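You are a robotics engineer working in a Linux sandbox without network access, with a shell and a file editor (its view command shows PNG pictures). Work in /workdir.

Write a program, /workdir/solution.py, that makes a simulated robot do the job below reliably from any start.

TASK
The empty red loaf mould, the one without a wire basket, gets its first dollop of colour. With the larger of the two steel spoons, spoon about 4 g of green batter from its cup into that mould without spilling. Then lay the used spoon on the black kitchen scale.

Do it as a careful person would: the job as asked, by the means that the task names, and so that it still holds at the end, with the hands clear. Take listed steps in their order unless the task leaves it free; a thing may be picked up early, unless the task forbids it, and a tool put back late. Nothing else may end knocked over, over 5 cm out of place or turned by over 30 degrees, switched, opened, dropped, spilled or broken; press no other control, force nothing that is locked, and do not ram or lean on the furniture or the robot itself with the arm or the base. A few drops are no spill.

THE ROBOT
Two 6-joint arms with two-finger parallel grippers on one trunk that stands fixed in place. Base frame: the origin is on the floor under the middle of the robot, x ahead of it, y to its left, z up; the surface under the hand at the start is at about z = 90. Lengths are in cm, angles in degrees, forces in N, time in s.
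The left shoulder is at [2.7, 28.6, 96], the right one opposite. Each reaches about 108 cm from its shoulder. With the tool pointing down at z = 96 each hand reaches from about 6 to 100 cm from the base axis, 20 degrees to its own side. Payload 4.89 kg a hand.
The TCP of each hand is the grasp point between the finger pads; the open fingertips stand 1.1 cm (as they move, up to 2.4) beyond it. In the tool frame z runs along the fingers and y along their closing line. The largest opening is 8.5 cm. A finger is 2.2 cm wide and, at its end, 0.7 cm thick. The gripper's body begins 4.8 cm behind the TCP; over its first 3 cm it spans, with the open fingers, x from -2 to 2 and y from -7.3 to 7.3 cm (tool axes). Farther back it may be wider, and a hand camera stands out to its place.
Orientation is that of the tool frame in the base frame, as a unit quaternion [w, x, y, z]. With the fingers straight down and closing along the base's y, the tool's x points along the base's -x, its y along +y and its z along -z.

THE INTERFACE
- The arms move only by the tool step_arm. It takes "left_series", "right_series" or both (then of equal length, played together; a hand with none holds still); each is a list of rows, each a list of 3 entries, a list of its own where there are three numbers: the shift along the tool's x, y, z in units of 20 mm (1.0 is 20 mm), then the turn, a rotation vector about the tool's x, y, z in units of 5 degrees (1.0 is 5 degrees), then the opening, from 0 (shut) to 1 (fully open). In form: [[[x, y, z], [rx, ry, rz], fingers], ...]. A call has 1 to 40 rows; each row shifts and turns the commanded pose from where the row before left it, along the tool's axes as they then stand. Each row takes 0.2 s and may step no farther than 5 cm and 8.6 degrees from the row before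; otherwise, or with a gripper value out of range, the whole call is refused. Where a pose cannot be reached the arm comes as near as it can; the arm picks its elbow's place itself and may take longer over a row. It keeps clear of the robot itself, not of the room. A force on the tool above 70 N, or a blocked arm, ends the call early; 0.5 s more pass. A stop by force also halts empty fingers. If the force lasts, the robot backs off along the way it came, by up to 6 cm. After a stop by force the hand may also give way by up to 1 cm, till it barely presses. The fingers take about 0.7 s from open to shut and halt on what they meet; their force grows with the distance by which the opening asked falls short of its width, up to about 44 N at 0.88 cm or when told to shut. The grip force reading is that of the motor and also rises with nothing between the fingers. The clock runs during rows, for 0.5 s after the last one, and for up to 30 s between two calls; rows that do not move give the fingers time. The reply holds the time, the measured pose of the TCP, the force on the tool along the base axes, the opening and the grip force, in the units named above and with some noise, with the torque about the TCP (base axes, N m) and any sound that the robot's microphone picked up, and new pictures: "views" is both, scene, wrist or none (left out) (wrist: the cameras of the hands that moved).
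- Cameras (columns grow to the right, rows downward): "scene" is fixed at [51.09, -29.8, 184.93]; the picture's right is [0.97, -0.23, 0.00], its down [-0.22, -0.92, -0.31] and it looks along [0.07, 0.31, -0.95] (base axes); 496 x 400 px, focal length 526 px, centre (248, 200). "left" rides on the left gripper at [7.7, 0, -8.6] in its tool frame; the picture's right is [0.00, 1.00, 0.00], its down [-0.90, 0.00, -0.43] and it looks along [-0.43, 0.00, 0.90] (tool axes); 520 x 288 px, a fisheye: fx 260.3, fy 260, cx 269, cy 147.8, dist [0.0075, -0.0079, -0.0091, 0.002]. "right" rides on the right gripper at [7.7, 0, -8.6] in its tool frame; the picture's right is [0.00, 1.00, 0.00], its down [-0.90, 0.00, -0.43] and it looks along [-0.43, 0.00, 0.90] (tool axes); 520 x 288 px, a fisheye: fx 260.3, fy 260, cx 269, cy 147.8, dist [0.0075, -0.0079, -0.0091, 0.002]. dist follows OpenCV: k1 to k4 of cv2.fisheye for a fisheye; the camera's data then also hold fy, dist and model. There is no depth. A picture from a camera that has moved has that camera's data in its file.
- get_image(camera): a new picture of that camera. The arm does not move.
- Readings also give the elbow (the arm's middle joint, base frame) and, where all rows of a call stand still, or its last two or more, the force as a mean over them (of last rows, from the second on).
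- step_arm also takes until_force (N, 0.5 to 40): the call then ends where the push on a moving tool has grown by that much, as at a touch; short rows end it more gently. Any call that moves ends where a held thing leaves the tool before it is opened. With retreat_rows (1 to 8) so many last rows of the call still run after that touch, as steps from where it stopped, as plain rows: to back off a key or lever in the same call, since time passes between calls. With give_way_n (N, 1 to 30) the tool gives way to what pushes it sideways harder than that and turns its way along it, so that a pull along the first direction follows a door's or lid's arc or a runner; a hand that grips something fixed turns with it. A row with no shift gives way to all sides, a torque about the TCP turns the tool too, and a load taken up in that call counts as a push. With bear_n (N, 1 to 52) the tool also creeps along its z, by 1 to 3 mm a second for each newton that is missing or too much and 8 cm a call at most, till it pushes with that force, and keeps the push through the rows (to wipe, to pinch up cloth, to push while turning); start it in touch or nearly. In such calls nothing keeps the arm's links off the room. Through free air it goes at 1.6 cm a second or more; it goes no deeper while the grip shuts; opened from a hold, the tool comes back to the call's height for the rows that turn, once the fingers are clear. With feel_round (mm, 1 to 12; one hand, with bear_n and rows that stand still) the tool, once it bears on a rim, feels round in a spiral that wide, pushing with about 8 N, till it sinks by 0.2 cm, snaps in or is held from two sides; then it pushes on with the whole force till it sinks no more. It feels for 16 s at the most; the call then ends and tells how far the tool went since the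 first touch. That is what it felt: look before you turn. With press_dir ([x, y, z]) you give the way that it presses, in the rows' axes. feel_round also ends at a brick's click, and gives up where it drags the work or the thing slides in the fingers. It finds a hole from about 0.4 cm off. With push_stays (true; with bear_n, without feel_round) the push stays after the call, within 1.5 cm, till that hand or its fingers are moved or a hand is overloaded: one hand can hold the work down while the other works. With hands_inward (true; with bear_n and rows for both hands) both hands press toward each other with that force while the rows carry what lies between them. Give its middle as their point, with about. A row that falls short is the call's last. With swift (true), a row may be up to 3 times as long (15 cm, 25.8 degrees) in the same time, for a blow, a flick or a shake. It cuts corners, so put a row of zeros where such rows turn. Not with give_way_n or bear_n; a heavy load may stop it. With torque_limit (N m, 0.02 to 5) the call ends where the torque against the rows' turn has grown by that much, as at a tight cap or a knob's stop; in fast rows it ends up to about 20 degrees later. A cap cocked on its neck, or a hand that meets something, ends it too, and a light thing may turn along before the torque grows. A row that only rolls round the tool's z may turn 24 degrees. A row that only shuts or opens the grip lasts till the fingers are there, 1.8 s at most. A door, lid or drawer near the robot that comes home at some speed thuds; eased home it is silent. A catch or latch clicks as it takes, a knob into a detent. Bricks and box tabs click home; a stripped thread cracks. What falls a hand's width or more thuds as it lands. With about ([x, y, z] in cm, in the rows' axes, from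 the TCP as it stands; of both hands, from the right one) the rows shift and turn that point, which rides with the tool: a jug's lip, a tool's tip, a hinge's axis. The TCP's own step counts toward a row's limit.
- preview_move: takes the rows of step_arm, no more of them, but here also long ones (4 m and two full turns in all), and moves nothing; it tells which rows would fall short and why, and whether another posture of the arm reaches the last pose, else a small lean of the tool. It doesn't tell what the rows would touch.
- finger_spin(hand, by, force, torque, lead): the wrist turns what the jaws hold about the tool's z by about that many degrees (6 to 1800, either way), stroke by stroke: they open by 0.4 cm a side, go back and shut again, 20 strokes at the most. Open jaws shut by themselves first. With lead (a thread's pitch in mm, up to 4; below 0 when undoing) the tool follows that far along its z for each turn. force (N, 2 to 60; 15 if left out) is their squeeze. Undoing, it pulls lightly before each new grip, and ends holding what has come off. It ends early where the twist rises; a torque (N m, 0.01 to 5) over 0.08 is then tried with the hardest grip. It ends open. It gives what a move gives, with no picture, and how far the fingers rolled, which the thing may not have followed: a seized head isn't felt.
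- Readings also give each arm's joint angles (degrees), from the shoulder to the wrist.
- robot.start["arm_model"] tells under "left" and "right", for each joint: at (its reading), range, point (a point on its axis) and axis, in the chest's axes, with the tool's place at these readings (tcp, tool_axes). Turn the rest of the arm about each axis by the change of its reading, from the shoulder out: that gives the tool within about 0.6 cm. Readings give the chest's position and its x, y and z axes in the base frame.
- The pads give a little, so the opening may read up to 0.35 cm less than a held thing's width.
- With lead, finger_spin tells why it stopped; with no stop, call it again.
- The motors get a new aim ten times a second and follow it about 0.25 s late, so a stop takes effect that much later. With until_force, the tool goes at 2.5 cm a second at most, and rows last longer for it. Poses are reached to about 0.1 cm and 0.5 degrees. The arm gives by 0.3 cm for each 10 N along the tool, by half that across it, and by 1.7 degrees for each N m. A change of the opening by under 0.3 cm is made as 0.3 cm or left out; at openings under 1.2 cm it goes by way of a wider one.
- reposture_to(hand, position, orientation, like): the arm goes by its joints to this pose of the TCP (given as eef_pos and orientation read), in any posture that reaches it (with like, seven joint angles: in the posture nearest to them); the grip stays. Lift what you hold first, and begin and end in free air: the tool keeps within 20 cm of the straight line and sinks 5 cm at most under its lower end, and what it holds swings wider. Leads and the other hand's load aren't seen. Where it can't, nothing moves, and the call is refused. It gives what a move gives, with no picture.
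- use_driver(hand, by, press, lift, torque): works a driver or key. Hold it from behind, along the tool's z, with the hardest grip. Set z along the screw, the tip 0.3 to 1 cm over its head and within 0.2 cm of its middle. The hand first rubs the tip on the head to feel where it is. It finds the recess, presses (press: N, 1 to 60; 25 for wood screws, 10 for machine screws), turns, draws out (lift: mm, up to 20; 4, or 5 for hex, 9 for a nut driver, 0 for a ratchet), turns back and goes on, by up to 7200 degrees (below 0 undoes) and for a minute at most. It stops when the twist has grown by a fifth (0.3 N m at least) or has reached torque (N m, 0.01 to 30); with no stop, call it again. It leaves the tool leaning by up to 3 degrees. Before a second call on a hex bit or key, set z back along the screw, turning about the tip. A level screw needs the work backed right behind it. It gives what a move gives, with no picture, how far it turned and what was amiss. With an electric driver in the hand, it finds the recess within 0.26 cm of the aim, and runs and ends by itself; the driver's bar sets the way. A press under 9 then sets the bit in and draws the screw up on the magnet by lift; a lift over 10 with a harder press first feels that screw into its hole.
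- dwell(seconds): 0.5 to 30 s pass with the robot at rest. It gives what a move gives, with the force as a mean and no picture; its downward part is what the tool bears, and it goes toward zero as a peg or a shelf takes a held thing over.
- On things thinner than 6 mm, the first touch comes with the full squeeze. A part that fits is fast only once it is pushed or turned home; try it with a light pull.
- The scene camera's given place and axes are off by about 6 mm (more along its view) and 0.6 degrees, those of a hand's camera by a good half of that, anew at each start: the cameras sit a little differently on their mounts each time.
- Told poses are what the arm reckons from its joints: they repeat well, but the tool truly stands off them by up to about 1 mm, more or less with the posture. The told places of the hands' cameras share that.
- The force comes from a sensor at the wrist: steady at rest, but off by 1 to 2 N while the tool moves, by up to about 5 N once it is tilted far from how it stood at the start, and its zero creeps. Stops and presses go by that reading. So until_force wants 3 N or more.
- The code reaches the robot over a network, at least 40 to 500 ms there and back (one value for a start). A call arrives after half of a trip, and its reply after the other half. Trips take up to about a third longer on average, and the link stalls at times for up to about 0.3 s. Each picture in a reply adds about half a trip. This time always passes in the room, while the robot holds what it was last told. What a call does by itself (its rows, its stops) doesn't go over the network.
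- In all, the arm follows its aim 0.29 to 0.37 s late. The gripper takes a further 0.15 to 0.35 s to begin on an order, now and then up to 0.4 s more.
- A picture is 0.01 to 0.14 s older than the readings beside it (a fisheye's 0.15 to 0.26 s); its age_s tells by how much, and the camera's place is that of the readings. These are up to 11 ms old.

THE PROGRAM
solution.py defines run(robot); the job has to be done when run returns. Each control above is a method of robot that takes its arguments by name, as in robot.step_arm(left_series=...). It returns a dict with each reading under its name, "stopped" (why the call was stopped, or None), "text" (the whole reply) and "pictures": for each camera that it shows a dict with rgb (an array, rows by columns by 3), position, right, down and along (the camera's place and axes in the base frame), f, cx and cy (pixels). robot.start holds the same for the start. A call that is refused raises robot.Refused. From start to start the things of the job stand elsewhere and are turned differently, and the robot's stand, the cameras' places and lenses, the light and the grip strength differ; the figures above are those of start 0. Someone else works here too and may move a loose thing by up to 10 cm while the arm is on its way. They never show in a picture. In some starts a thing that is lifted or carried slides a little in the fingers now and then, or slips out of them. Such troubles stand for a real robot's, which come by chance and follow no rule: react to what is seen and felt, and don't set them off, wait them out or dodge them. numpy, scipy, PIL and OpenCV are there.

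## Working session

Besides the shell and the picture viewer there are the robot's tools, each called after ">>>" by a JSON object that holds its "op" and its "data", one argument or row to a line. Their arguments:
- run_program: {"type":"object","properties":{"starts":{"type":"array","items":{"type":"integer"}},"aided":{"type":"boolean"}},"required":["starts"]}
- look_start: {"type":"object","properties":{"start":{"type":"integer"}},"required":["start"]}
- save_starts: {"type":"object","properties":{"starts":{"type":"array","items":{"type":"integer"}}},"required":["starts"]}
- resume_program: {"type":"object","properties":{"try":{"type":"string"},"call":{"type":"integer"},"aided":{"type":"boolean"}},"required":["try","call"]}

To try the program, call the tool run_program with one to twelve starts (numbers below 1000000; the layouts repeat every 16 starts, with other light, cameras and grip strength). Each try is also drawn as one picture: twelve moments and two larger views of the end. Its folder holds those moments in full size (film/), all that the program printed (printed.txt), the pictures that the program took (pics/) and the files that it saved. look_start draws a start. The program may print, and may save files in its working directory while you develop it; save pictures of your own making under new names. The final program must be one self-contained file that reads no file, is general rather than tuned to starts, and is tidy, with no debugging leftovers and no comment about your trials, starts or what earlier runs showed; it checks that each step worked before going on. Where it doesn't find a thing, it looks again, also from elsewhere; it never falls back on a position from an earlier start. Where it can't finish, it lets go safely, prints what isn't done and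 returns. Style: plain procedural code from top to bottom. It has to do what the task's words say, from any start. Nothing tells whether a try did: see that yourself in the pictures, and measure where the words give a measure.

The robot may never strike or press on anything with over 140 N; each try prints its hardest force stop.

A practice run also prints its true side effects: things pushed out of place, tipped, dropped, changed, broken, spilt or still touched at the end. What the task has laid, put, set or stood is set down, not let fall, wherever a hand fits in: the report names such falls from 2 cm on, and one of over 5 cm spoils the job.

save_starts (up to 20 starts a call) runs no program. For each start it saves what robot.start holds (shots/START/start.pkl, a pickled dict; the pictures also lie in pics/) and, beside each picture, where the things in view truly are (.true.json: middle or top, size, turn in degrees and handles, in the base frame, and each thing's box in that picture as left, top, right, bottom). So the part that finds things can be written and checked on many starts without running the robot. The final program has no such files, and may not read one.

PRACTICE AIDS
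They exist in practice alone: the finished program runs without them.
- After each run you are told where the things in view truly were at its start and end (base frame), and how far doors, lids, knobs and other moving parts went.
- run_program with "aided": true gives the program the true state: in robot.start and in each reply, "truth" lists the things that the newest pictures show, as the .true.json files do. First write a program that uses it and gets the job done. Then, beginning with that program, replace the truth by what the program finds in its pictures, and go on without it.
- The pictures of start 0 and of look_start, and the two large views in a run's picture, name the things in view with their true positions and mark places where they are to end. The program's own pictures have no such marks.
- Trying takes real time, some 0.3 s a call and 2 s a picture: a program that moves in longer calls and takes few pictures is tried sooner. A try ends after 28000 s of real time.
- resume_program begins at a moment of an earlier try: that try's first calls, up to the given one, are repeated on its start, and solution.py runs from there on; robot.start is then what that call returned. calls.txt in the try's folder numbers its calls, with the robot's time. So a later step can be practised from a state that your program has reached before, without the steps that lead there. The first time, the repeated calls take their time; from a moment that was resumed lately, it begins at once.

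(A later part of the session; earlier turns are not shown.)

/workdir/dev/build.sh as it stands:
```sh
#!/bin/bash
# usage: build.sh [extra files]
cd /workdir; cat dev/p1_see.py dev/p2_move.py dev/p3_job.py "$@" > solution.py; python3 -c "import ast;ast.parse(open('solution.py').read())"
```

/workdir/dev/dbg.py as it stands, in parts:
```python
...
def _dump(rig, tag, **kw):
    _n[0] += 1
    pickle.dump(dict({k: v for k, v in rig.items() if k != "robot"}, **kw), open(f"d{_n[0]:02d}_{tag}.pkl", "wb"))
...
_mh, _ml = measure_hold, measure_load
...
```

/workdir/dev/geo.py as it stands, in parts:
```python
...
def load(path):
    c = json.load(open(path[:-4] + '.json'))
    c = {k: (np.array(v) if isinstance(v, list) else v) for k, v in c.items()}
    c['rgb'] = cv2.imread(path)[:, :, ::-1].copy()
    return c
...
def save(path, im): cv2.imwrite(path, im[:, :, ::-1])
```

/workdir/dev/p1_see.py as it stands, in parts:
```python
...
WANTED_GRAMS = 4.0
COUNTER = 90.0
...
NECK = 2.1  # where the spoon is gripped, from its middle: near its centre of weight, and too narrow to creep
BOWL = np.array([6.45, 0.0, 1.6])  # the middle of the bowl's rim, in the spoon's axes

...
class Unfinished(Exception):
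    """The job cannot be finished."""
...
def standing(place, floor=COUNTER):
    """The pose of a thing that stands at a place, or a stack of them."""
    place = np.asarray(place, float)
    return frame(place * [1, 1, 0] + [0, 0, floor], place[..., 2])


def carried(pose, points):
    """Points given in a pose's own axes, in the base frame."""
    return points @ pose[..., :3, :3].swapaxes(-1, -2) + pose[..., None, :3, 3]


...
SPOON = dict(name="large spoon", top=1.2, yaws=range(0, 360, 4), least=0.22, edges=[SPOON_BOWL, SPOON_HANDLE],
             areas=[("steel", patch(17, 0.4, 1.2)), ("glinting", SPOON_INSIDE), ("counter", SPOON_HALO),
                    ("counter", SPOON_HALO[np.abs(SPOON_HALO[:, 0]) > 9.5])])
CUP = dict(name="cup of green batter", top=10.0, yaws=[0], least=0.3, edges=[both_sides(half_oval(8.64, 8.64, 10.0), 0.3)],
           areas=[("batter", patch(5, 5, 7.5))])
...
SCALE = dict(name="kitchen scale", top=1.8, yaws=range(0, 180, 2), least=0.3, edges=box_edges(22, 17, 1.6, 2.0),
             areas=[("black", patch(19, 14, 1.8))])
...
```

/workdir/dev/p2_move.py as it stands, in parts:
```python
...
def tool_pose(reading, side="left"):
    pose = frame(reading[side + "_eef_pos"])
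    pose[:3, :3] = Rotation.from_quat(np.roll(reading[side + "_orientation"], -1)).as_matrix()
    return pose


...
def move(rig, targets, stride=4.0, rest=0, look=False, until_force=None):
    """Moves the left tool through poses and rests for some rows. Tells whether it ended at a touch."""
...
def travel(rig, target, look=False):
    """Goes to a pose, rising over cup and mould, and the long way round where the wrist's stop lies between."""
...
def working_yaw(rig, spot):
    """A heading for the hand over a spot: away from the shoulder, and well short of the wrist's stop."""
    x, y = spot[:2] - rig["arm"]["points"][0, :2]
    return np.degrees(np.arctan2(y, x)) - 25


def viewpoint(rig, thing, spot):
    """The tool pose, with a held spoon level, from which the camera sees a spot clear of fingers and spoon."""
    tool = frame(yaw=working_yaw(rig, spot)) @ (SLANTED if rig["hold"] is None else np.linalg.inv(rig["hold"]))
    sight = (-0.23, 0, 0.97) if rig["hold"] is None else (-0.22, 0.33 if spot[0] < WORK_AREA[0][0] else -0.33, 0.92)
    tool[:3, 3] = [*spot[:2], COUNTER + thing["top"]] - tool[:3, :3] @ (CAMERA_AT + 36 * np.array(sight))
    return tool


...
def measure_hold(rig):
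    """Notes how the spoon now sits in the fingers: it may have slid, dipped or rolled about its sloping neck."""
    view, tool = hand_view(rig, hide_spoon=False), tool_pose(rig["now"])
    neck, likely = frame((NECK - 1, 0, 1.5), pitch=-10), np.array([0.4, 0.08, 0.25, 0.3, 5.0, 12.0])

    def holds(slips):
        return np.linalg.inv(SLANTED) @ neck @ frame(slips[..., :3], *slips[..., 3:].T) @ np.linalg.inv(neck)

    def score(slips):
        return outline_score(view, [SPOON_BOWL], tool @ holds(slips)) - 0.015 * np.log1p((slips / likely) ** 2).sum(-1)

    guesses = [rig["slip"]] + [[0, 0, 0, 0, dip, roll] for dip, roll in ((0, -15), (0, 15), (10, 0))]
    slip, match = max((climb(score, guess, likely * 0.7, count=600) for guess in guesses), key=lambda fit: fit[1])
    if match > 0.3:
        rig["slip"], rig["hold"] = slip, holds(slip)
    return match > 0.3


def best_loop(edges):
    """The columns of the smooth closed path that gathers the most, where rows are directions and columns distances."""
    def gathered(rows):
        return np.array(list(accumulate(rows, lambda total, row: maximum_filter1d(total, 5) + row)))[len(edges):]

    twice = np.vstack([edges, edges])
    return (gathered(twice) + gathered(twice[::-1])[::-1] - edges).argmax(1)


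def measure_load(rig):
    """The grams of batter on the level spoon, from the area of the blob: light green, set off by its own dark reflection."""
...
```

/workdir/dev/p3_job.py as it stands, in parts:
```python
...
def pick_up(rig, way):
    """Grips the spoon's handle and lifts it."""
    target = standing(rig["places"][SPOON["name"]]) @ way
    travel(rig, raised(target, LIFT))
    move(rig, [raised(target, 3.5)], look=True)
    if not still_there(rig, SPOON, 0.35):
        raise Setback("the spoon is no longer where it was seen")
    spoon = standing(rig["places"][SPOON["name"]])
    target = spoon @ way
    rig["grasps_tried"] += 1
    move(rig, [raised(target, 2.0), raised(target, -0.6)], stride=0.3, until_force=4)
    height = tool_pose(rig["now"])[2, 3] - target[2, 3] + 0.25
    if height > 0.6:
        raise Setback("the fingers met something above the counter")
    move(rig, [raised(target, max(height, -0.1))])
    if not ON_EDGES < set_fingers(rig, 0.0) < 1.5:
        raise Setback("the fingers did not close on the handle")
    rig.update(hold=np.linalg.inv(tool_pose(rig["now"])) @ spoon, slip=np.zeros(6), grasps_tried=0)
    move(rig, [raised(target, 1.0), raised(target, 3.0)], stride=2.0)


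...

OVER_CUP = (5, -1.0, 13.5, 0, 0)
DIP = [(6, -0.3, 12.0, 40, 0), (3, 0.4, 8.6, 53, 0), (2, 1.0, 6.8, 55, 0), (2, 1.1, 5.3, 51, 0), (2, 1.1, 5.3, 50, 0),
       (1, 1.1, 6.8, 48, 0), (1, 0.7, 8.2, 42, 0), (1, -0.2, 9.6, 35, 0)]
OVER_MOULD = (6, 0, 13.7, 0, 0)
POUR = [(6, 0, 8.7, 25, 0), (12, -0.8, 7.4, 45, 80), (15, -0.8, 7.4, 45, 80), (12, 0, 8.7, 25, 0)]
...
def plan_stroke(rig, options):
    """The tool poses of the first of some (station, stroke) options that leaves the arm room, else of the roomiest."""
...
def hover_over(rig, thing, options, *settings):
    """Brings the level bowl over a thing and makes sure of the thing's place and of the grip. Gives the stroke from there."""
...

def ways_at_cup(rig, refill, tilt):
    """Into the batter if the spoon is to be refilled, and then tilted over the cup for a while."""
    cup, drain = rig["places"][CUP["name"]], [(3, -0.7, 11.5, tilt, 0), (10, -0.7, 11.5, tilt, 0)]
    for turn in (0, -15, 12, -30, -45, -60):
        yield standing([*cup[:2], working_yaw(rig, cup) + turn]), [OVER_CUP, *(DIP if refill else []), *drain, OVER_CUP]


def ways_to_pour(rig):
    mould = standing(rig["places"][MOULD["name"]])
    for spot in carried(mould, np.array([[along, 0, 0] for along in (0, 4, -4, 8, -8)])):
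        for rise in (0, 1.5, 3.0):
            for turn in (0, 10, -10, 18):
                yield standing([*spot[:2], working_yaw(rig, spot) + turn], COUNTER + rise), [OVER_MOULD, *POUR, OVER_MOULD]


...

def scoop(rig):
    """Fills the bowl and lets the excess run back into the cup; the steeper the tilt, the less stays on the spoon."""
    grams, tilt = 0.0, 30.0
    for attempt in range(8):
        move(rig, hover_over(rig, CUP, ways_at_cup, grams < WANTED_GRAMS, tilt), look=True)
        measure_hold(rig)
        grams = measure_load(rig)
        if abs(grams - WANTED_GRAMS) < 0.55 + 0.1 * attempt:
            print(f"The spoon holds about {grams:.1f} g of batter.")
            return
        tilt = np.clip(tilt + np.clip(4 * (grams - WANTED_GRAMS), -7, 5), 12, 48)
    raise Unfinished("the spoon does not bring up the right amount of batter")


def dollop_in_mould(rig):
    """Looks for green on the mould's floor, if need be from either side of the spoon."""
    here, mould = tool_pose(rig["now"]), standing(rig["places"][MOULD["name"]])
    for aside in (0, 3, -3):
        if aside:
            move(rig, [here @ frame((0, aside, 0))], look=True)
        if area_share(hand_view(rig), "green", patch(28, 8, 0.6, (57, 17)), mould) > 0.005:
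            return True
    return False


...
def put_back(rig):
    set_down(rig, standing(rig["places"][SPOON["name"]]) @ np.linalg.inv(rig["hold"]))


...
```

```bash
cd /workdir; python3 - <<'E'
s=open('dev/p2_move.py').read()
old=s[s.index('    if match > 0.3:\n        rig["slip"], rig["hold"]'):s.index('def best_loop')]
s=s.replace(old,'''    if match > 0.3 and (np.abs(slip - rig["slip"]) > SMALLEST_SLIPS).any():
        rig["slip"], rig["hold"] = slip, holds(slip)
    return match > 0.3


''')
open('dev/p2_move.py','w').write(s)
s=open('dev/p1_see.py').read()
s=s.replace("BOWL = np.array([6.45","SMALLEST_SLIPS = np.array([0.5, 0.35, 0.4, 2, 6, 9])  # x, y, z, yaw, dip and roll that the camera can tell from none\nBOWL = np.array([6.45")
open('dev/p1_see.py','w').write(s)
s=open('dev/p3_job.py').read()
s=s.replace('''    spoon = standing(rig["places"][SPOON["name"]])
    target = spoon @ way
''','''    target = standing(rig["places"][SPOON["name"]]) @ way
''').replace('hold=np.linalg.inv(tool_pose(rig["now"])) @ spoon,','hold=np.linalg.inv(way),')
old=s[s.index('OVER_CUP = '):s.index('OVER_MOULD = ')]
s=s.replace(old,'''OVER_CUP = (3, -0.8, 13.0, 0, 0)
INTO_CUP = [(7, -0.2, 11.5, 45, 0), (3, 0.3, 8.4, 53, 0), (5, 0.3, 8.4, 53, 0), (2, 0.9, 7.5, 52, 0)]
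OUT_OF_CUP = [(1, 0.8, 7.8, 48, 0), (1, 0.1, 8.8, 42, 0), (3, -0.5, 11.2, 21, 0)]
''')
old=s[s.index('def ways_at_cup'):s.index('def ways_to_pour')]
s=s.replace(old,'''def ways_to_dip(rig, height):
    """Steeply into the cup, so that the bowl runs empty, then down to a height in the batter and quickly out and level."""
    cup, dip = rig["places"][CUP["name"]], [(3, 1.0, height, 50, 0)] * 2
    for turn in (0, -15, 12, -30, -45, -60):
        yield standing([*cup[:2], working_yaw(rig, cup) + turn]), [OVER_CUP, *INTO_CUP, *dip, *OUT_OF_CUP, OVER_CUP]


''')
old=s[s.index('def scoop'):s.index('def dollop_in_mould')]
s=s.replace(old,'''def scoop(rig):
    """Dips till the spoon holds the right amount: each centimetre deeper brings up some three grams more."""
    height = 6.7
    for attempt in range(10):
        move(rig, hover_over(rig, CUP, ways_to_dip, height), look=True)
        measure_hold(rig)
        grams = measure_load(rig)
        if abs(grams - WANTED_GRAMS) < 0.45 + 0.07 * attempt:
            print(f"The spoon holds about {grams:.1f} g of batter.")
            return
        height = np.clip(height + np.clip((grams - WANTED_GRAMS) / 4, -0.4, 0.4), 5.6, 7.5)
    raise Unfinished("the spoon does not bring up the right amount of batter")


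''')
open('dev/p3_job.py','w').write(s)
E
cat > dev/x7.py <<'E'

def ways_scale(rig):
    scale = standing(rig["places"][SCALE["name"]])
    pan = max(carried(scale, np.array([[2.5, 0, 0], [-2.5, 0, 0]])), key=lambda point: point[0]) + [0, rig["off"], 0]
    for rise in (-1, 1, 3):
        for turn in (0, 10, -10, 18):
            yield standing([*pan[:2], working_yaw(rig, pan) + turn], COUNTER + rise), [(6, 0, 14.7, 0, 0), *POUR, (6, 0, 14.7, 0, 0)]
def scoop(rig):
    k = int(rig["robot"].start["pictures"]["scene"]["rgb"][::7, ::7].sum()) % 3
    h = (6.4, 6.7, 7.0)[k]; print("h", h, end=": ")
    for i in range(5):
        move(rig, hover_over(rig, CUP, ways_to_dip, h), look=True)
        measure_hold(rig); a = _ml(rig); _dump(rig, "load")
        rig["off"] = 6 - 2.5 * i
        path = plan_stroke(rig, ways_scale(rig))
        travel(rig, path[0], look=True); b = _ml(rig); _dump(rig, "load")
        move(rig, path, look=True); _dump(rig, "after")
        print("%.2f>%.2f>%.1f" % (a, b, _ml(rig)), end="; ")
    travel(rig, viewpoint(rig, SCALE, rig["places"][SCALE["name"]]), look=True); _dump(rig, "after")
    put_back(rig)
    raise Unfinished("x")
E
dev/build.sh dev/dbg.py dev/x7.py; timeout 550 python3 dev/mock.py 3 13 2 2>&1 | tail -20
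```

```text
3 t 161 calls 40 worst (np.float64(0.9), 144) unreach 0 end [  0.8   1.2 -50. ] ['h 6.7', '0.00>0.00>0.0', '0.00>0.00>0.0', '0.00>0.00>0.0', '0.00>0.00>0.0', 'Giving up: the arm has no room to work with t', 'Not done: spooning the batter into the mould.'] Not done: 
13 t 110 calls 30 worst (np.float64(0.2), 105) unreach 0 end [  1.    1.3 -60. ] ['h 6.4', '0.00>0.00>0.0', '0.00>0.00>0.0', 'Giving up: the arm has no room to work with t', 'Not done: spooning the batter into the mould.'] Not done: 
2 t 143 calls 41 worst (np.float64(0.9), 125) unreach 0 end [  1.    1.3 -60. ] ['h 6.7', '0.00>0.00>0.0', '0.00>0.00>0.0', 'Giving up: the arm has no room to work with t', 'Not done: spooning the batter into the mould.'] Not done: 
```

```bash
cd /workdir; sed -i 's/ + \[0, rig\["off"\], 0\]/ + [rig["off"], 5.5, 0]/; s/rig\["off"\] = 6 - 2.5 \* i/rig["off"] = 0.5 - 1.2 * i/; s/for turn in (0, 10, -10, 18):/for turn in (0, 10, -10, 18, 28, -20):/; s/for rise in (-1, 1, 3):/for rise in (-1, 1, 3, 5):/' dev/x7.py; dev/build.sh dev/dbg.py dev/x7.py; timeout 550 python3 dev/mock.py 3 13 2 19 25 0 2>&1 | tail -20
```

```text
3 t 179 calls 45 worst (np.float64(0.9), 142) unreach 0 end [  4.5  78.4 -36. ] ['h 6.7', '0.00>0.00>0.0', '0.00>0.00>0.0', '0.00>0.00>0.0', '0.00>0.00>0.0', '0.00>0.00>0.0', 'Giving up: x', 'Not done: spooning the batter into the mould.', 'Not done: laying the spoon on the scale.'] Not done: 
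13 t 182 calls 45 worst (np.float64(0.8), 146) unreach 0 end [ -8.   68.1 -38. ] ['h 6.4', '0.00>0.00>0.0', '0.00>0.00>0.0', '0.00>0.00>0.0', '0.00>0.00>0.0', '0.00>0.00>0.0', 'Giving up: x', 'Not done: spooning the batter into the mould.', 'Not done: laying the spoon on the scale.'] Not done: 
2 t 215 calls 56 worst (np.float64(0.9), 179) unreach 0 end [ -5.   76.5 -45. ] ['h 6.7', '0.00>0.00>0.0', '0.00>0.00>0.0', '0.00>0.00>0.0', '0.00>0.00>0.0', '0.00>0.00>0.0', 'Giving up: x', 'Not done: spooning the batter into the mould.', 'Not done: laying the spoon on the scale.'] Not done: 
19 t 179 calls 45 worst (np.float64(0.8), 142) unreach 0 end [  4.5  78.4 -36. ] ['h 6.4', '0.00>0.00>0.0', '0.00>0.00>0.0', '0.00>0.00>0.0', '0.00>0.00>0.0', '0.00>0.00>0.0', 'Giving up: x', 'Not done: spooning the batter into the mould.', 'Not done: laying the spoon on the scale.'] Not done: 
25 t 178 calls 45 worst (np.float64(0.6), 104) unreach 0 end [ -0.9  80.1 -42. ] ['h 7.0', '0.00>0.00>0.0', '0.00>0.00>0.0', '0.00>0.00>0.0', '0.00>0.00>0.0', '0.00>0.00>0.0', 'Giving up: x', 'Not done: spooning the batter into the mould.', 'Not done: laying the spoon on the scale.'] Not done: 
0 t 198 calls 56 worst (np.float64(0.6), 75) unreach 0 end [ -3.1  37.6 -45. ] ['h 6.7', '0.00>0.00>0.0', '0.00>0.00>0.0', '0.00>0.00>0.0', '0.00>0.00>0.0', '0.00>0.00>0.0', 'Giving up: x', 'Not done: spooning the batter into the mould.', 'Not done: laying the spoon on the scale.'] Not done: 
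```

>>> {"op": "run_program", "data": {
  "starts": [3,13,2,19,25,0],
  "aided": true
}}

```text
start 3: the program ran to its end; ended at 225 s after 59 calls; force stops 0; side effects: spilled 12 ml or g; something was spilt; picture: runs/021_start3/film.png
truly, at the start (base frame, cm): spoon middle [79.5, 56.4, 90.9], turned -36.0 degrees; cup of green batter middle [72.0, 10.0, 95.0], turned 122.0 degrees; empty loaf mould middle [86.5, 8.5, 94.7], turned -83.0 degrees; kitchen scale pan top [76.8, -22.0, 91.8], turned -90.0 degrees; kitchen scale tare button middle [66.4, -27.5, 91.9], slid to -0.0 (shut 0.0, open 0.2); kitchen scale middle [75.0, -22.0, 90.9], turned -90.0 degrees; pink spatula spoon middle [91.2, 35.8, 90.4], turned -47.0 degrees
truly, at the end (base frame, cm): spoon middle [85.2, 58.2, 90.9], turned -47.0 degrees; cup of green batter middle [73.0, 8.6, 95.0], turned 123.0 degrees; empty loaf mould middle [86.5, 8.5, 94.7], turned -83.0 degrees; kitchen scale pan top [76.8, -22.0, 91.8], turned -90.0 degrees; mixing pitcher middle [100.4, 70.5, 97.8], turned -10.0 degrees; pink spatula spoon middle [91.2, 35.8, 90.4], turned -47.0 degrees; cup of lye solution middle [118.0, 60.0, 96.0], turned -155.0 degrees; infrared thermometer middle [120.7, 46.7, 97.4], turned -15.0 degrees; trigger of the thermometer middle [120.9, 46.6, 98.5], slid to -0.0 (shut 0.0, open 0.5); top left drawer unit drawer middle [82.1, 83.0, 76.5], slid to 0.0 (shut 0.0, open 47.5)
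truly, parts that move: kitchen scale tare button slides from 0 (shut) to 2 (open) mm: -0 at the start, -0 to -0 on the way, -0 at the end; top left drawer unit drawer slides from 0 (shut) to 475 (open) mm: 0 at the start, 0 to 0 on the way, 0 at the end; dial turns from 0 (shut) to 355 (open) degrees: 0 at the start, 0 to 0 on the way, 0 at the end; second left drawer unit drawer slides from 0 (shut) to 475 (open) mm: 0 at the start, 0 to 0 on the way, 0 at the end; hot plate stir dial turns from 0 (shut) to 180 (open) degrees: 0 at the start, 0 to 0 on the way, 0 at the end; trigger of the thermometer slides from 0 (shut) to 5 (open) mm: -0 at the start, -0 to -0 on the way, -0 at the end
Setback: the spoon is no longer where it was seen
h 6.7: 2.69>2.72>0.0; 1.26>1.10>0.0; 1.84>1.85>0.0; 2.34>2.40>0.0; 1.96>2.01>0.0; Giving up: x
Not done: spooning the batter into the mould.
Not done: laying the spoon on the scale.

start 13: the program ran to its end; ended at 128 s after 40 calls; force stops 0; side effects: cup green tipped; spilled 144 ml or g; cup green was pushed out of place; something was spilt; picture: runs/021_start13/film.png
truly, at the start (base frame, cm): spoon middle [72.0, 46.1, 90.9], turned -38.0 degrees; cup of green batter middle [66.1, 12.1, 95.0], turned -167.0 degrees; empty loaf mould middle [90.0, 10.0, 94.7], turned -90.0 degrees; kitchen scale pan top [81.8, -22.0, 91.8], turned -90.0 degrees; kitchen scale tare button middle [71.4, -27.5, 91.9], slid to -0.0 (shut 0.0, open 0.2); kitchen scale middle [80.0, -22.0, 90.9], turned -90.0 degrees
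truly, at the end (base frame, cm): spoon middle [80.9, -20.8, 92.7], turned -50.0 degrees; cup of green batter middle [33.7, 20.1, 3.8], turned -94.0 degrees; empty loaf mould middle [90.0, 10.0, 94.7], turned -90.0 degrees; kitchen scale pan top [81.8, -22.0, 91.8], turned -90.0 degrees; kitchen scale middle [80.0, -22.0, 90.9], turned -90.0 degrees; kitchen scale tare button middle [71.4, -27.5, 91.9], slid to -0.0 (shut 0.0, open 0.2)
truly, parts that move: kitchen scale tare button slides from 0 (shut) to 2 (open) mm: -0 at the start, -0 to -0 on the way, -0 at the end; top left drawer unit drawer slides from 0 (shut) to 475 (open) mm: 0 at the start, 0 to 0 on the way, 0 at the end; key of the stick blender slides from 0 (shut) to 3 (open) mm: -0 at the start, -0 to -0 on the way, -0 at the end
h 6.7: 1.23>1.21>0.0; Giving up: the cup of green batter was not found
Not done: spooning the batter into the mould.

start 2: the program ran to its end; ended at 303 s after 77 calls; force stops 0; side effects: spilled 16 ml or g; something was spilt; picture: runs/021_start2/film.png
truly, at the start (base frame, cm): spoon middle [61.0, 44.5, 90.9], turned 16.0 degrees; cup of green batter middle [65.8, 7.6, 95.0], turned -41.0 degrees; empty loaf mould middle [84.1, -1.3, 94.7], turned 93.0 degrees; kitchen scale pan top [71.8, -32.0, 91.8], turned -90.0 degrees; kitchen scale tare button middle [61.4, -37.5, 91.9], slid to -0.0 (shut 0.0, open 0.2); kitchen scale middle [70.0, -32.0, 90.9], turned -90.0 degrees; pink spatula spoon middle [86.2, 25.8, 90.4], turned -47.0 degrees
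truly, at the end (base frame, cm): spoon middle [64.9, 44.5, 90.9], turned -45.0 degrees; cup of green batter middle [66.9, 6.1, 95.0], turned -42.0 degrees; empty loaf mould middle [84.1, -1.3, 94.7], turned 93.0 degrees; kitchen scale pan top [71.8, -32.0, 91.8], turned -90.0 degrees; pink spatula spoon middle [86.2, 25.8, 90.4], turned -47.0 degrees; stick blender middle [87.0, 71.0, 107.0], turned -90.0 degrees; mixing pitcher middle [95.4, 60.4, 97.8], turned -10.0 degrees; kitchen scale tare button middle [61.4, -37.5, 91.9], slid to -0.0 (shut 0.0, open 0.2); top left drawer unit drawer middle [77.1, 73.0, 76.5], slid to 0.0 (shut 0.0, open 47.5)
truly, parts that move: kitchen scale tare button slides from 0 (shut) to 2 (open) mm: -0 at the start, -0 to -0 on the way, -0 at the end; top left drawer unit drawer slides from 0 (shut) to 475 (open) mm: 0 at the start, 0 to 0 on the way, 0 at the end; second left drawer unit drawer slides from 0 (shut) to 475 (open) mm: 0 at the start, 0 to 0 on the way, 0 at the end; emulsifying disc turns from 0 (shut) to 360 (open) degrees: 0 at the start, 0 to 0 on the way, 0 at the end
Setback: the spoon has slipped out of the fingers
h 7.0: 2.49>2.46>0.0; 2.54>2.23>0.0; 3.17>3.15>0.0; 3.67>3.52>0.0; 2.50>2.50>0.0; Giving up: x
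Not done: spooning the batter into the mould.
Not done: laying the spoon on the scale.

start 19: the program ran to its end; ended at 268 s after 74 calls; force stops 0; side effects: spilled 19 ml or g; something was spilt; picture: runs/021_start19/film.png
truly, at the start (base frame, cm): spoon middle [79.5, 56.4, 90.9], turned -36.0 degrees; cup of green batter middle [72.0, 10.0, 95.0], turned 122.0 degrees; empty loaf mould middle [86.5, 8.5, 94.7], turned -83.0 degrees; kitchen scale pan top [76.8, -22.0, 91.8], turned -90.0 degrees; kitchen scale tare button middle [66.4, -27.5, 91.9], slid to -0.0 (shut 0.0, open 0.2); kitchen scale middle [75.0, -22.0, 90.9], turned -90.0 degrees
truly, at the end (base frame, cm): spoon middle [86.1, 64.1, 90.9], turned -41.0 degrees; cup of green batter middle [73.1, 8.7, 95.0], turned 131.0 degrees; empty loaf mould middle [86.5, 8.5, 94.7], turned -83.0 degrees; kitchen scale pan top [76.8, -22.0, 91.8], turned -90.0 degrees; mixing pitcher middle [100.4, 70.5, 97.8], turned -10.0 degrees; cup of lye solution middle [118.0, 60.0, 96.0], turned -155.0 degrees; pink spatula spoon middle [91.2, 35.8, 90.4], turned -47.0 degrees; top left drawer unit drawer middle [82.1, 83.0, 76.5], slid to 0.0 (shut 0.0, open 47.5); infrared thermometer middle [120.7, 46.7, 97.4], turned -15.0 degrees; trigger of the thermometer middle [120.9, 46.6, 98.5], slid to -0.0 (shut 0.0, open 0.5); lid middle [65.0, -90.5, 110.6], turned -110.0 degrees
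truly, parts that move: kitchen scale tare button slides from 0 (shut) to 2 (open) mm: -0 at the start, -0 to -0 on the way, -0 at the end; top left drawer unit drawer slides from 0 (shut) to 475 (open) mm: 0 at the start, 0 to 0 on the way, 0 at the end; dial turns from 0 (shut) to 355 (open) degrees: 0 at the start, 0 to 0 on the way, 0 at the end; second left drawer unit drawer slides from 0 (shut) to 475 (open) mm: 0 at the start, 0 to 0 on the way, 0 at the end; key of the stick blender slides from 0 (shut) to 3 (open) mm: -0 at the start, -0 to -0 on the way, -0 at the end; hot plate stir dial turns from 0 (shut) to 180 (open) degrees: 0 at the start, 0 to 0 on the way, 0 at the end; trigger of the thermometer slides from 0 (shut) to 5 (open) mm: -0 at the start, -0 to -0 on the way, -0 at the end
Setback: the spoon is no longer where it was seen
h 6.4: 3.58>3.65>0.0; 3.85>3.94>0.0; 3.46>3.47>0.0; 1.42>1.36>0.0; 3.14>3.19>0.0; Giving up: x
Not done: spooning the batter into the mould.
Not done: laying the spoon on the scale.

start 25: the program ran to its end; ended at 215 s after 51 calls; force stops 0; side effects: spilled 10 ml or g; something was spilt; picture: runs/021_start25/film.png
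truly, at the start (base frame, cm): spoon middle [69.1, 53.1, 90.9], turned -42.0 degrees; cup of green batter middle [60.9, -0.4, 95.0], turned 20.0 degrees; empty loaf mould middle [80.0, 5.0, 94.7], turned -90.0 degrees; kitchen scale pan top [71.8, -27.0, 91.8], turned -90.0 degrees; kitchen scale tare button middle [61.4, -32.5, 91.9], slid to -0.0 (shut 0.0, open 0.2); kitchen scale middle [70.0, -27.0, 90.9], turned -90.0 degrees; pink spatula spoon middle [86.2, 30.8, 90.4], turned -47.0 degrees
truly, at the end (base frame, cm): spoon middle [69.3, 53.1, 90.9], turned -42.0 degrees; cup of green batter middle [61.7, -2.6, 95.0], turned 23.0 degrees; empty loaf mould middle [80.0, 5.0, 94.7], turned -90.0 degrees; kitchen scale pan top [71.8, -27.0, 91.8], turned -90.0 degrees; mixing pitcher middle [95.4, 65.5, 97.8], turned -10.0 degrees; pink spatula spoon middle [86.2, 30.8, 90.4], turned -47.0 degrees; top left drawer unit drawer middle [77.1, 78.0, 76.5], slid to 0.0 (shut 0.0, open 47.5); cup of lye solution middle [113.0, 55.0, 96.0], turned -155.0 degrees
truly, parts that move: kitchen scale tare button slides from 0 (shut) to 2 (open) mm: -0 at the start, -0 to -0 on the way, -0 at the end; top left drawer unit drawer slides from 0 (shut) to 475 (open) mm: 0 at the start, 0 to 0 on the way, 0 at the end; dial turns from 0 (shut) to 355 (open) degrees: 0 at the start, 0 to 0 on the way, 0 at the end; second left drawer unit drawer slides from 0 (shut) to 475 (open) mm: 0 at the start, 0 to 0 on the way, 0 at the end
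h 6.7: 2.61>2.63>0.0; 1.86>1.69>0.0; 2.04>2.08>0.0; 1.80>1.60>0.0; 0.36>0.46>0.0; Giving up: x
Not done: spooning the batter into the mould.
Not done: laying the spoon on the scale.

start 0: the program ran to its end; ended at 245 s after 65 calls; force stops 0; side effects: spilled 14 ml or g; something was spilt; picture: runs/021_start0/film.png
truly, at the start (base frame, cm): spoon middle [58.9, 10.6, 90.9], turned 74.0 degrees; cup of green batter middle [60.5, -10.1, 95.0], turned 85.0 degrees; empty loaf mould middle [78.4, -0.5, 94.7], turned -98.0 degrees; kitchen scale pan top [71.8, -27.0, 91.8], turned -90.0 degrees; kitchen scale tare button middle [61.4, -32.5, 91.9], slid to -0.0 (shut 0.0, open 0.2); kitchen scale middle [70.0, -27.0, 90.9], turned -90.0 degrees; empty mixing cup middle [87.0, -52.5, 95.0], turned -90.0 degrees; swirl stick middle [93.0, -42.5, 90.3], turned 1.0 degrees; teal spatula spoon middle [93.0, -37.5, 90.4], turned 6.0 degrees; pink spatula spoon middle [86.2, 30.8, 90.4], turned -47.0 degrees; soap trimming middle [70.2, -73.2, 90.4], turned -65.0 degrees
truly, at the end (base frame, cm): spoon middle [69.1, 29.2, 90.9], turned -45.0 degrees; cup of green batter middle [61.6, -11.9, 95.0], turned 84.0 degrees; empty loaf mould middle [78.4, -0.5, 94.7], turned -98.0 degrees; kitchen scale pan top [71.8, -27.0, 91.8], turned -90.0 degrees; pink spatula spoon middle [86.2, 30.8, 90.4], turned -47.0 degrees; rainbow soap loaf middle [101.5, 4.9, 95.2]; wire basket middle [101.4, 5.2, 95.7], turned -79.0 degrees; loaf mould middle [101.5, 5.0, 95.3], turned -79.0 degrees
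truly, parts that move: kitchen scale tare button slides from 0 (shut) to 2 (open) mm: -0 at the start, -0 to -0 on the way, -0 at the end
h 6.7: 3.20>3.21>0.0; 3.16>3.19>0.0; 2.99>2.97>0.0; 2.72>2.69>0.0; 0.73>0.66>0.0; Giving up: x
Not done: spooning the batter into the mould.
Not done: laying the spoon on the scale.
```

```bash
cd /workdir; cut -c1-190 runs/021_start13/log.txt | sed -n 1,32p; cat runs/021_start13/calls.txt | cut -c1-150 | sed -n 15,32p; grep -E "near cup|^hold" runs/021_start25/log.txt | cut -c1-150
```

```text
shift [ 0.56  0.23 -0.71]
find scene kitchen scale [ 80.73 -21.48   0.49] 0.84 next 0.24 
find hand kitchen scale [ 80.28 -22.32   0.16] 0.71 next 0.19 err [ 0.28 -0.32] 0.2 tilt 0
find scene empty mould [90.38 10.02 90.7 ] 0.68 next 0.31 
find hand empty mould [90.34  9.84 89.48] 0.74 next 0.24 err [ 0.34 -0.16] -0.5 tilt 0
find scene cup of green batter [66.49 11.82  0.  ] 0.85 next 0.41 
find hand cup of green batter [66.43 11.87  0.  ] 0.78 next 0.29 err [ 0.33 -0.23] 0.0 tilt 0
find scene large spoon [ 71.82  45.94 323.26] 0.33 next 0.22 
find hand large spoon [ 72.27  46.04 321.22] 0.38 next 0.13 err [ 0.27 -0.06] -0.8 tilt 0
near large spoon [ 72.43  45.78 320.78] 0.60 err [ 0.43 -0.32] -1.2 tilt 0
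  t 37.8 [72.85 45.47 92.59] open 3.0 0.1 F [1.2, -0.5, 0.0] stopped in row 15 (left hand): the force on the tool changed
  t 40.9 [72.81 45.43 92.83] open 0.68 42.6 F [0.9, 0.2, -1.2] None
  t 43.5 [72.81 45.4  95.74] open 0.68 42.6 F [0.5, 0.2, -1.9] None
hold t 43.5 True [0. 0. 0. 0. 0. 0.] 0.42 open 0.68 centre err [ 0.38 -0.34  0.1 ] tilt 4 est 0
hold t 47.9 True [0. 0. 0. 0. 0. 0.] 0.82 open 0.68 centre err [ 0.33 -0.42  0.13] tilt 4 est 0
near cup of green batter [66.41 11.75  0.  ] 0.78 err [ 0.31 -0.35] 0.0 tilt 0
hold t 56.1 True [ 0.12 -0.    0.69  0.12  6.09 -2.13] 0.64 open 0.68 centre err [ 0.28 -0.4   0.93] tilt 4 est 7
hold t 77.4 True [-0.19 -0.06  0.04  0.02 -0.7   0.74] 0.84 open 0.68 centre err [ 0.06 -0.3   0.12] tilt 9 est 8
near cup of green batter [66.55 11.72  0.  ] 0.08 err [32.35 -4.88] 0.0 tilt 84
find hand cup of green batter [57.88 28.01  0.  ] 0.03 next 0.00 err [23.78 10.51] 0.0 tilt 84
find scene cup of green batter [59.21 20.55  0.  ] 0.07 next 0.07 
find hand cup of green batter [57.88 53.78  0.  ] 0.05 next 0.04 err [23.88 35.18] 0.0 tilt 84
find hand cup of green batter [61.43 30.49  0.  ] 0.04 next 0.02 err [27.53 11.39] 0.0 tilt 84
find hand cup of green batter [ 84.43 -13.57   0.  ] 0.00 next 0.00 err [ 50.53 -32.97] 0.0 tilt 84
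find scene cup of green batter [52.45 21.7   0.  ] 0.09 next 0.04 
find hand cup of green batter [53.51 60.92  0.  ] 0.05 next 0.05 err [19.61 40.72] 0.0 tilt 84
find hand cup of green batter [81.18 39.43  0.  ] 0.00 next 0.00 err [47.38 18.83] 0.0 tilt 84
find hand cup of green batter [81.68 20.93  0.  ] 0.00 next 0.00 err [47.88  0.33] 0.0 tilt 84
find hand cup of green batter [78.17 -8.08  0.  ] 0.00 next 0.00 err [ 44.37 -29.08] 0.0 tilt 84
hold t 114.7 True [-0.19 -0.06  0.04  0.02 -0.7   0.74] 0.72 open 0.68 centre err [ 0.03 -0.32  0.14] tilt 3 est 0
near kitchen scale [ 80.12 -22.22  -0.17] 0.87 err [ 0.12 -0.22] -0.2 tilt 0
set_down [ 81.51 -21.62  94.54] lean 39
15 42.3 s step_arm
16 43.5 s step_arm
17 47.9 s step_arm
18 56.1 s step_arm
19 60.6 s step_arm
20 69.6 s step_arm
21 73.3 s step_arm
22 77.4 s step_arm
23 80.7 s step_arm
24 81.2 s get_image
25 85.0 s step_arm
26 88.6 s step_arm
27 92.5 s step_arm
28 93.0 s get_image
29 99.9 s step_arm
30 103.9 s step_arm
31 106.9 s step_arm
32 110.2 s step_arm
hold t 47.3 True [0. 0. 0. 0. 0. 0.] 0.64 open 0.69 centre err [ 0.3  -0.14 -0.11] tilt 1 est 0
hold t 52.7 True [0. 0. 0. 0. 0. 0.] 0.81 open 0.69 centre err [ 0.2  -0.33 -0.02] tilt 1 est 1
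near cup of green batter [61.08 -0.56  0.  ] 0.81 err [ 0.18 -0.16] 0.0 tilt 0
hold t 61.0 True [0. 0. 0. 0. 0. 0.] 0.79 open 0.69 centre err [ 0.25 -0.25 -0.11] tilt 1 est 0
hold t 81.2 True [0. 0. 0. 0. 0. 0.] 0.71 open 0.69 centre err [ 0.27 -0.31 -0.01] tilt 1 est 0
near cup of green batter [61.05 -0.56  0.  ] 0.81 err [ 0.15 -0.16] 0.0 tilt 0
hold t 89.4 True [0. 0. 0. 0. 0. 0.] 0.77 open 0.69 centre err [ 0.26 -0.29 -0.07] tilt 1 est 0
hold t 110.0 True [0. 0. 0. 0. 0. 0.] 0.77 open 0.69 centre err [ 0.25 -0.3  -0.03] tilt 1 est 0
near cup of green batter [61.17 -0.57  0.  ] 0.83 err [ 0.27 -0.17] 0.0 tilt 0
hold t 118.1 True [0. 0. 0. 0. 0. 0.] 0.80 open 0.69 centre err [ 0.16 -0.26 -0.07] tilt 1 est 0
hold t 138.7 True [0. 0. 0. 0. 0. 0.] 0.71 open 0.69 centre err [ 0.23 -0.29  0.  ] tilt 1 est 0
near cup of green batter [61.07 -0.62  0.  ] 0.85 err [ 0.17 -0.22] 0.0 tilt 0
hold t 146.9 True [0. 0. 0. 0. 0. 0.] 0.80 open 0.69 centre err [ 0.17 -0.21 -0.04] tilt 0 est 0
hold t 166.8 True [0. 0. 0. 0. 0. 0.] 0.78 open 0.69 centre err [ 0.16 -0.26  0.01] tilt 0 est 0
near cup of green batter [61.24 -0.72  0.  ] 0.84 err [ 0.24 -0.22] 0.0 tilt 0
hold t 175.0 True [0. 0. 0. 0. 0. 0.] 0.51 open 0.69 centre err [ 0.17 -0.27 -0.04] tilt 1 est 0
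```

View /workdir/runs/021_start13/film.png

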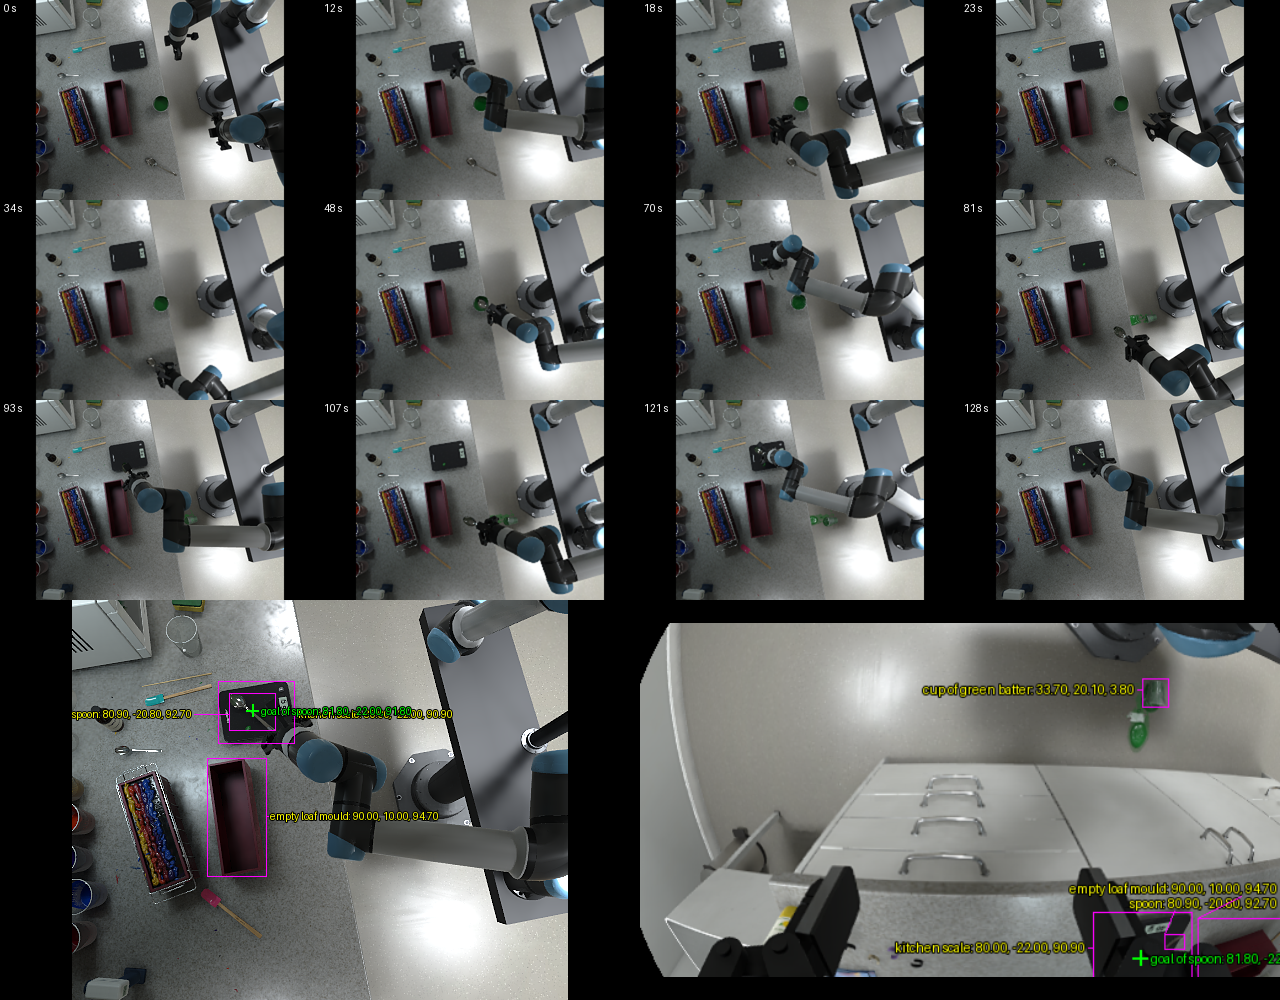

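```bash
cd /workdir; cat > /tmp/c.py <<'E'
import pickle,glob,sys,numpy as np
for d in sys.argv[1:]:
    last=None; print(d)
    for f in sorted(glob.glob(f'runs/{d}/d*.pkl')):
        r=pickle.load(open(f,'rb')); t=next((t for t in r['now']['truth'] if t['name']=='cup of green batter'),None)
        c=t and t['centre'][:2]
        if c and c!=last: print('  ',f.split('/')[-1],r['now']['t'],c,'tool',r['now']['left_eef_pos'], 'slip',r['slip'].round(1)); last=c
    print('  last',f.split('/')[-1],r['now']['t'],c)
E
python3 /tmp/c.py 021_start25 021_start3 021_start0 021_start2 021_start19; tail -12 runs/021_start25/calls.txt; tail -8 runs/021_start25/log.txt | cut -c1-170
```

```text
021_start25
   d01_find_scale.pkl 12.5 [60.9, -0.4] tool [65.99, -10.26, 112.21] slip [0. 0. 0. 0. 0. 0.]
   d27_hold.pkl 146.9 [61.0, -0.5] tool [58.02, 5.4, 104.11] slip [0. 0. 0. 0. 0. 0.]
   d33_hold.pkl 175.0 [61.7, -2.6] tool [58.13, 5.24, 104.11] slip [0. 0. 0. 0. 0. 0.]
  last d37_after.pkl 194.0 [61.7, -2.6]
021_start3
   d01_find_scale.pkl 11.5 [72.0, 10.0] tool [69.1, -6.5, 112.3] slip [0. 0. 0. 0. 0. 0.]
   d18_hold.pkl 98.8 [72.9, 8.7] tool [67.92, 15.0, 104.14] slip [0. 0. 0. 0. 0. 0.]
   d33_hold.pkl 160.1 [73.0, 8.7] tool [68.93, 13.79, 104.14] slip [0. 0. 0. 0. 0. 0.]
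   d39_hold.pkl 187.5 [73.0, 8.6] tool [68.94, 13.77, 104.1] slip [0. 0. 0. 0. 0. 0.]
  last d43_after.pkl 205.6 [73.0, 8.6]
021_start0
   d01_find_scale.pkl 10.2 [60.5, -10.1] tool [65.27, -9.95, 112.25] slip [0. 0. 0. 0. 0. 0.]
   d23_hold.pkl 153.4 [60.9, -10.5] tool [58.23, -3.84, 104.17] slip [0. 0. 0. 0. 0. 0.]
   d35_hold.pkl 207.2 [61.6, -11.9] tool [58.63, -4.23, 104.17] slip [0. 0. 0. 0. 0. 0.]
  last d39_after.pkl 225.6 [61.6, -11.9]
021_start2
   d01_find_scale.pkl 11.3 [65.8, 7.6] tool [66.76, -17.01, 112.27] slip [0. 0. 0. 0. 0. 0.]
   d13_hold.pkl 138.0 [65.8, 7.5] tool [62.09, 13.11, 104.15] slip [0. 0. 0. 0. 0. 0.]
   d19_hold.pkl 168.8 [65.9, 7.5] tool [62.16, 13.09, 104.12] slip [0. 0. 0. 0. 0. 0.]
   d25_hold.pkl 199.3 [66.3, 7.0] tool [62.1, 12.95, 104.04] slip [-0.2  0.1  0.1  0.  10.3  0.4]
   d37_hold.pkl 259.6 [66.9, 6.1] tool [62.57, 12.49, 104.41] slip [-0.3  0.1 -0.3  0.2 10.   1.8]
  last d41_after.pkl 279.9 [66.9, 6.1]
021_start19
   d01_find_scale.pkl 11.3 [72.0, 10.0] tool [70.34, -6.55, 112.26] slip [0. 0. 0. 0. 0. 0.]
   d17_hold.pkl 108.7 [72.1, 9.9] tool [67.96, 15.31, 104.12] slip [-0.1 -0.2 -0.1  0.1 -1.3 10.2]
   d23_hold.pkl 137.1 [72.1, 9.8] tool [68.09, 15.14, 104.17] slip [-0.1 -0.2 -0.1  0.1 -1.3 10.2]
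   d35_hold.pkl 193.9 [73.1, 8.7] tool [68.17, 15.16, 104.14] slip [-0.1 -0.2 -0.1  0.1 -1.3 10.2]
  last d48_after.pkl 247.7 [73.1, 8.7]
40 187.7 s step_arm
41 191.4 s step_arm
42 194.0 s step_arm
43 199.4 s step_arm
44 203.3 s step_arm
45 204.6 s dwell
46 207.0 s step_arm
47 209.1 s step_arm
48 211.0 s step_arm
49 212.1 s step_arm
50 213.9 s step_arm
51 215.1 s step_arm
hold t 166.8 True [0. 0. 0. 0. 0. 0.] 0.78 open 0.69 centre err [ 0.16 -0.26  0.01] tilt 0 est 0
near cup of green batter [61.24 -0.72  0.  ] 0.84 err [ 0.24 -0.22] 0.0 tilt 0
hold t 175.0 True [0. 0. 0. 0. 0. 0.] 0.51 open 0.69 centre err [ 0.17 -0.27 -0.04] tilt 1 est 0
set_down [69.82 52.59 92.75] lean 40
  t 204.6 [69.94 52.61 92.68] open 0.69 25.7 F [0.7, 2.5, 1.7] None
  t 207.0 [69.94 52.61 92.68] open 3.0 0.1 F [0.7, 2.4, 1.9] None
  t 211.0 [ 69.91  52.63 105.66] open 3.0 0.0 F [0.7, 2.2, 1.2] None
  t 213.9 [ 69.9   52.64 106.97] open 3.0 0.1 F [0.7, 2.2, 1.2] None
```

```bash
cd /workdir; grep -E "^hold" runs/021_start2/log.txt runs/021_start19/log.txt -h | cut -c1-150; cat > /tmp/v.py <<'E'
import sys,pickle,glob,numpy as np,cv2
sys.path.insert(0,'dev'); import geo
rows=[]
for d in ['021_start25','021_start3','021_start19']:
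    ims=[]
    for f in sorted(glob.glob(f'runs/{d}/d*_load.pkl'))[::2]:
        ims.append(cv2.resize(pickle.load(open(f,'rb'))['now']['pictures']['left']['rgb'][25:185,199:339],None,fx=1.4,fy=1.4))
    f=sorted(glob.glob(f'runs/{d}/d*_after.pkl'))[-1]
    ims.append(pickle.load(open(f,'rb'))['now']['pictures']['left']['rgb'][:224,150:480])
    rows.append(np.hstack(ims))
geo.save('v/a.png',np.vstack(rows))
E
python3 /tmp/v.py
```

```text
hold t 125.4 True [0. 0. 0. 0. 0. 0.] 0.67 open 0.64 centre err [ 0.01 -0.05 -0.05] tilt 5 est 0
hold t 129.7 True [0. 0. 0. 0. 0. 0.] 0.84 open 0.64 centre err [ 0.03 -0.02  0.  ] tilt 5 est 0
hold t 138.0 True [0. 0. 0. 0. 0. 0.] 0.75 open 0.64 centre err [ 0.07 -0.03  0.01] tilt 4 est 0
hold t 160.3 True [0. 0. 0. 0. 0. 0.] 0.81 open 0.64 centre err [-0.01  0.02  0.01] tilt 1 est 0
hold t 168.8 True [0. 0. 0. 0. 0. 0.] 0.74 open 0.64 centre err [ 0.04 -0.04 -0.02] tilt 1 est 1
hold t 190.8 True [-0.2   0.13  0.08  0.   10.33  0.4 ] 0.67 open 0.6 centre err [0.   0.27 0.75] tilt 9 est 10
hold t 199.3 True [-0.2   0.13  0.08  0.   10.33  0.4 ] 0.68 open 0.6 centre err [-0.02  0.39  0.72] tilt 2 est 0
hold t 221.3 True [-0.2   0.13  0.08  0.   10.33  0.4 ] 0.59 open 0.6 centre err [-0.01  0.37  0.65] tilt 2 est 0
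hold t 229.6 True [-0.2   0.13  0.08  0.   10.33  0.4 ] 0.65 open 0.6 centre err [-0.05  0.29  0.61] tilt 1 est 0
hold t 251.3 True [-0.31  0.12 -0.32  0.21  9.99  1.75] 0.65 open 0.6 centre err [0.   0.35 0.28] tilt 1 est 1
hold t 259.6 True [-0.31  0.12 -0.32  0.21  9.99  1.75] 0.56 open 0.6 centre err [0.03 0.28 0.27] tilt 4 est 0
hold t 65.2 True [-0.02 -0.18 -0.06 -0.06 -1.27 13.69] 0.52 open 0.64 centre err [-0.28 -0.13 -0.18] tilt 17 est 14
hold t 95.0 True [-0.07 -0.17 -0.05  0.07 -1.31 10.25] 0.54 open 0.64 centre err [-0.25 -0.08 -0.14] tilt 11 est 10
hold t 100.6 True [-0.07 -0.17 -0.05  0.07 -1.31 10.25] 0.74 open 0.64 centre err [-0.34 -0.01 -0.08] tilt 2 est 0
hold t 108.7 True [-0.07 -0.17 -0.05  0.07 -1.31 10.25] 0.69 open 0.64 centre err [-0.27  0.07 -0.15] tilt 2 est 0
hold t 129.0 True [-0.07 -0.17 -0.05  0.07 -1.31 10.25] 0.77 open 0.64 centre err [-0.34  0.07 -0.2 ] tilt 2 est 0
hold t 137.1 True [-0.07 -0.17 -0.05  0.07 -1.31 10.25] 0.69 open 0.64 centre err [-0.34 -0.01 -0.1 ] tilt 2 est 0
hold t 157.5 True [-0.07 -0.17 -0.05  0.07 -1.31 10.25] 0.76 open 0.64 centre err [-0.35  0.02 -0.16] tilt 2 est 1
hold t 165.8 True [-0.07 -0.17 -0.05  0.07 -1.31 10.25] 0.63 open 0.64 centre err [-0.37  0.04 -0.1 ] tilt 2 est 0
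hold t 185.8 True [-0.07 -0.17 -0.05  0.07 -1.31 10.25] 0.72 open 0.64 centre err [-0.33  0.03 -0.16] tilt 2 est 0
hold t 193.9 True [-0.07 -0.17 -0.05  0.07 -1.31 10.25] 0.74 open 0.64 centre err [-0.37  0.01 -0.13] tilt 2 est 0
hold t 213.9 True [-0.07 -0.17 -0.05  0.07 -1.31 10.25] 0.68 open 0.64 centre err [-0.38  0.04 -0.15] tilt 2 est 0
hold t 220.5 True [-0.07 -0.17 -0.05  0.07 -1.31 10.25] 0.68 open 0.64 centre err [-0.3   0.1  -0.16] tilt 2 est 0
hold t 228.7 True [-0.07 -0.17 -0.05  0.07 -1.31 10.25] 0.68 open 0.64 centre err [-0.29  0.1  -0.11] tilt 2 est 0
```

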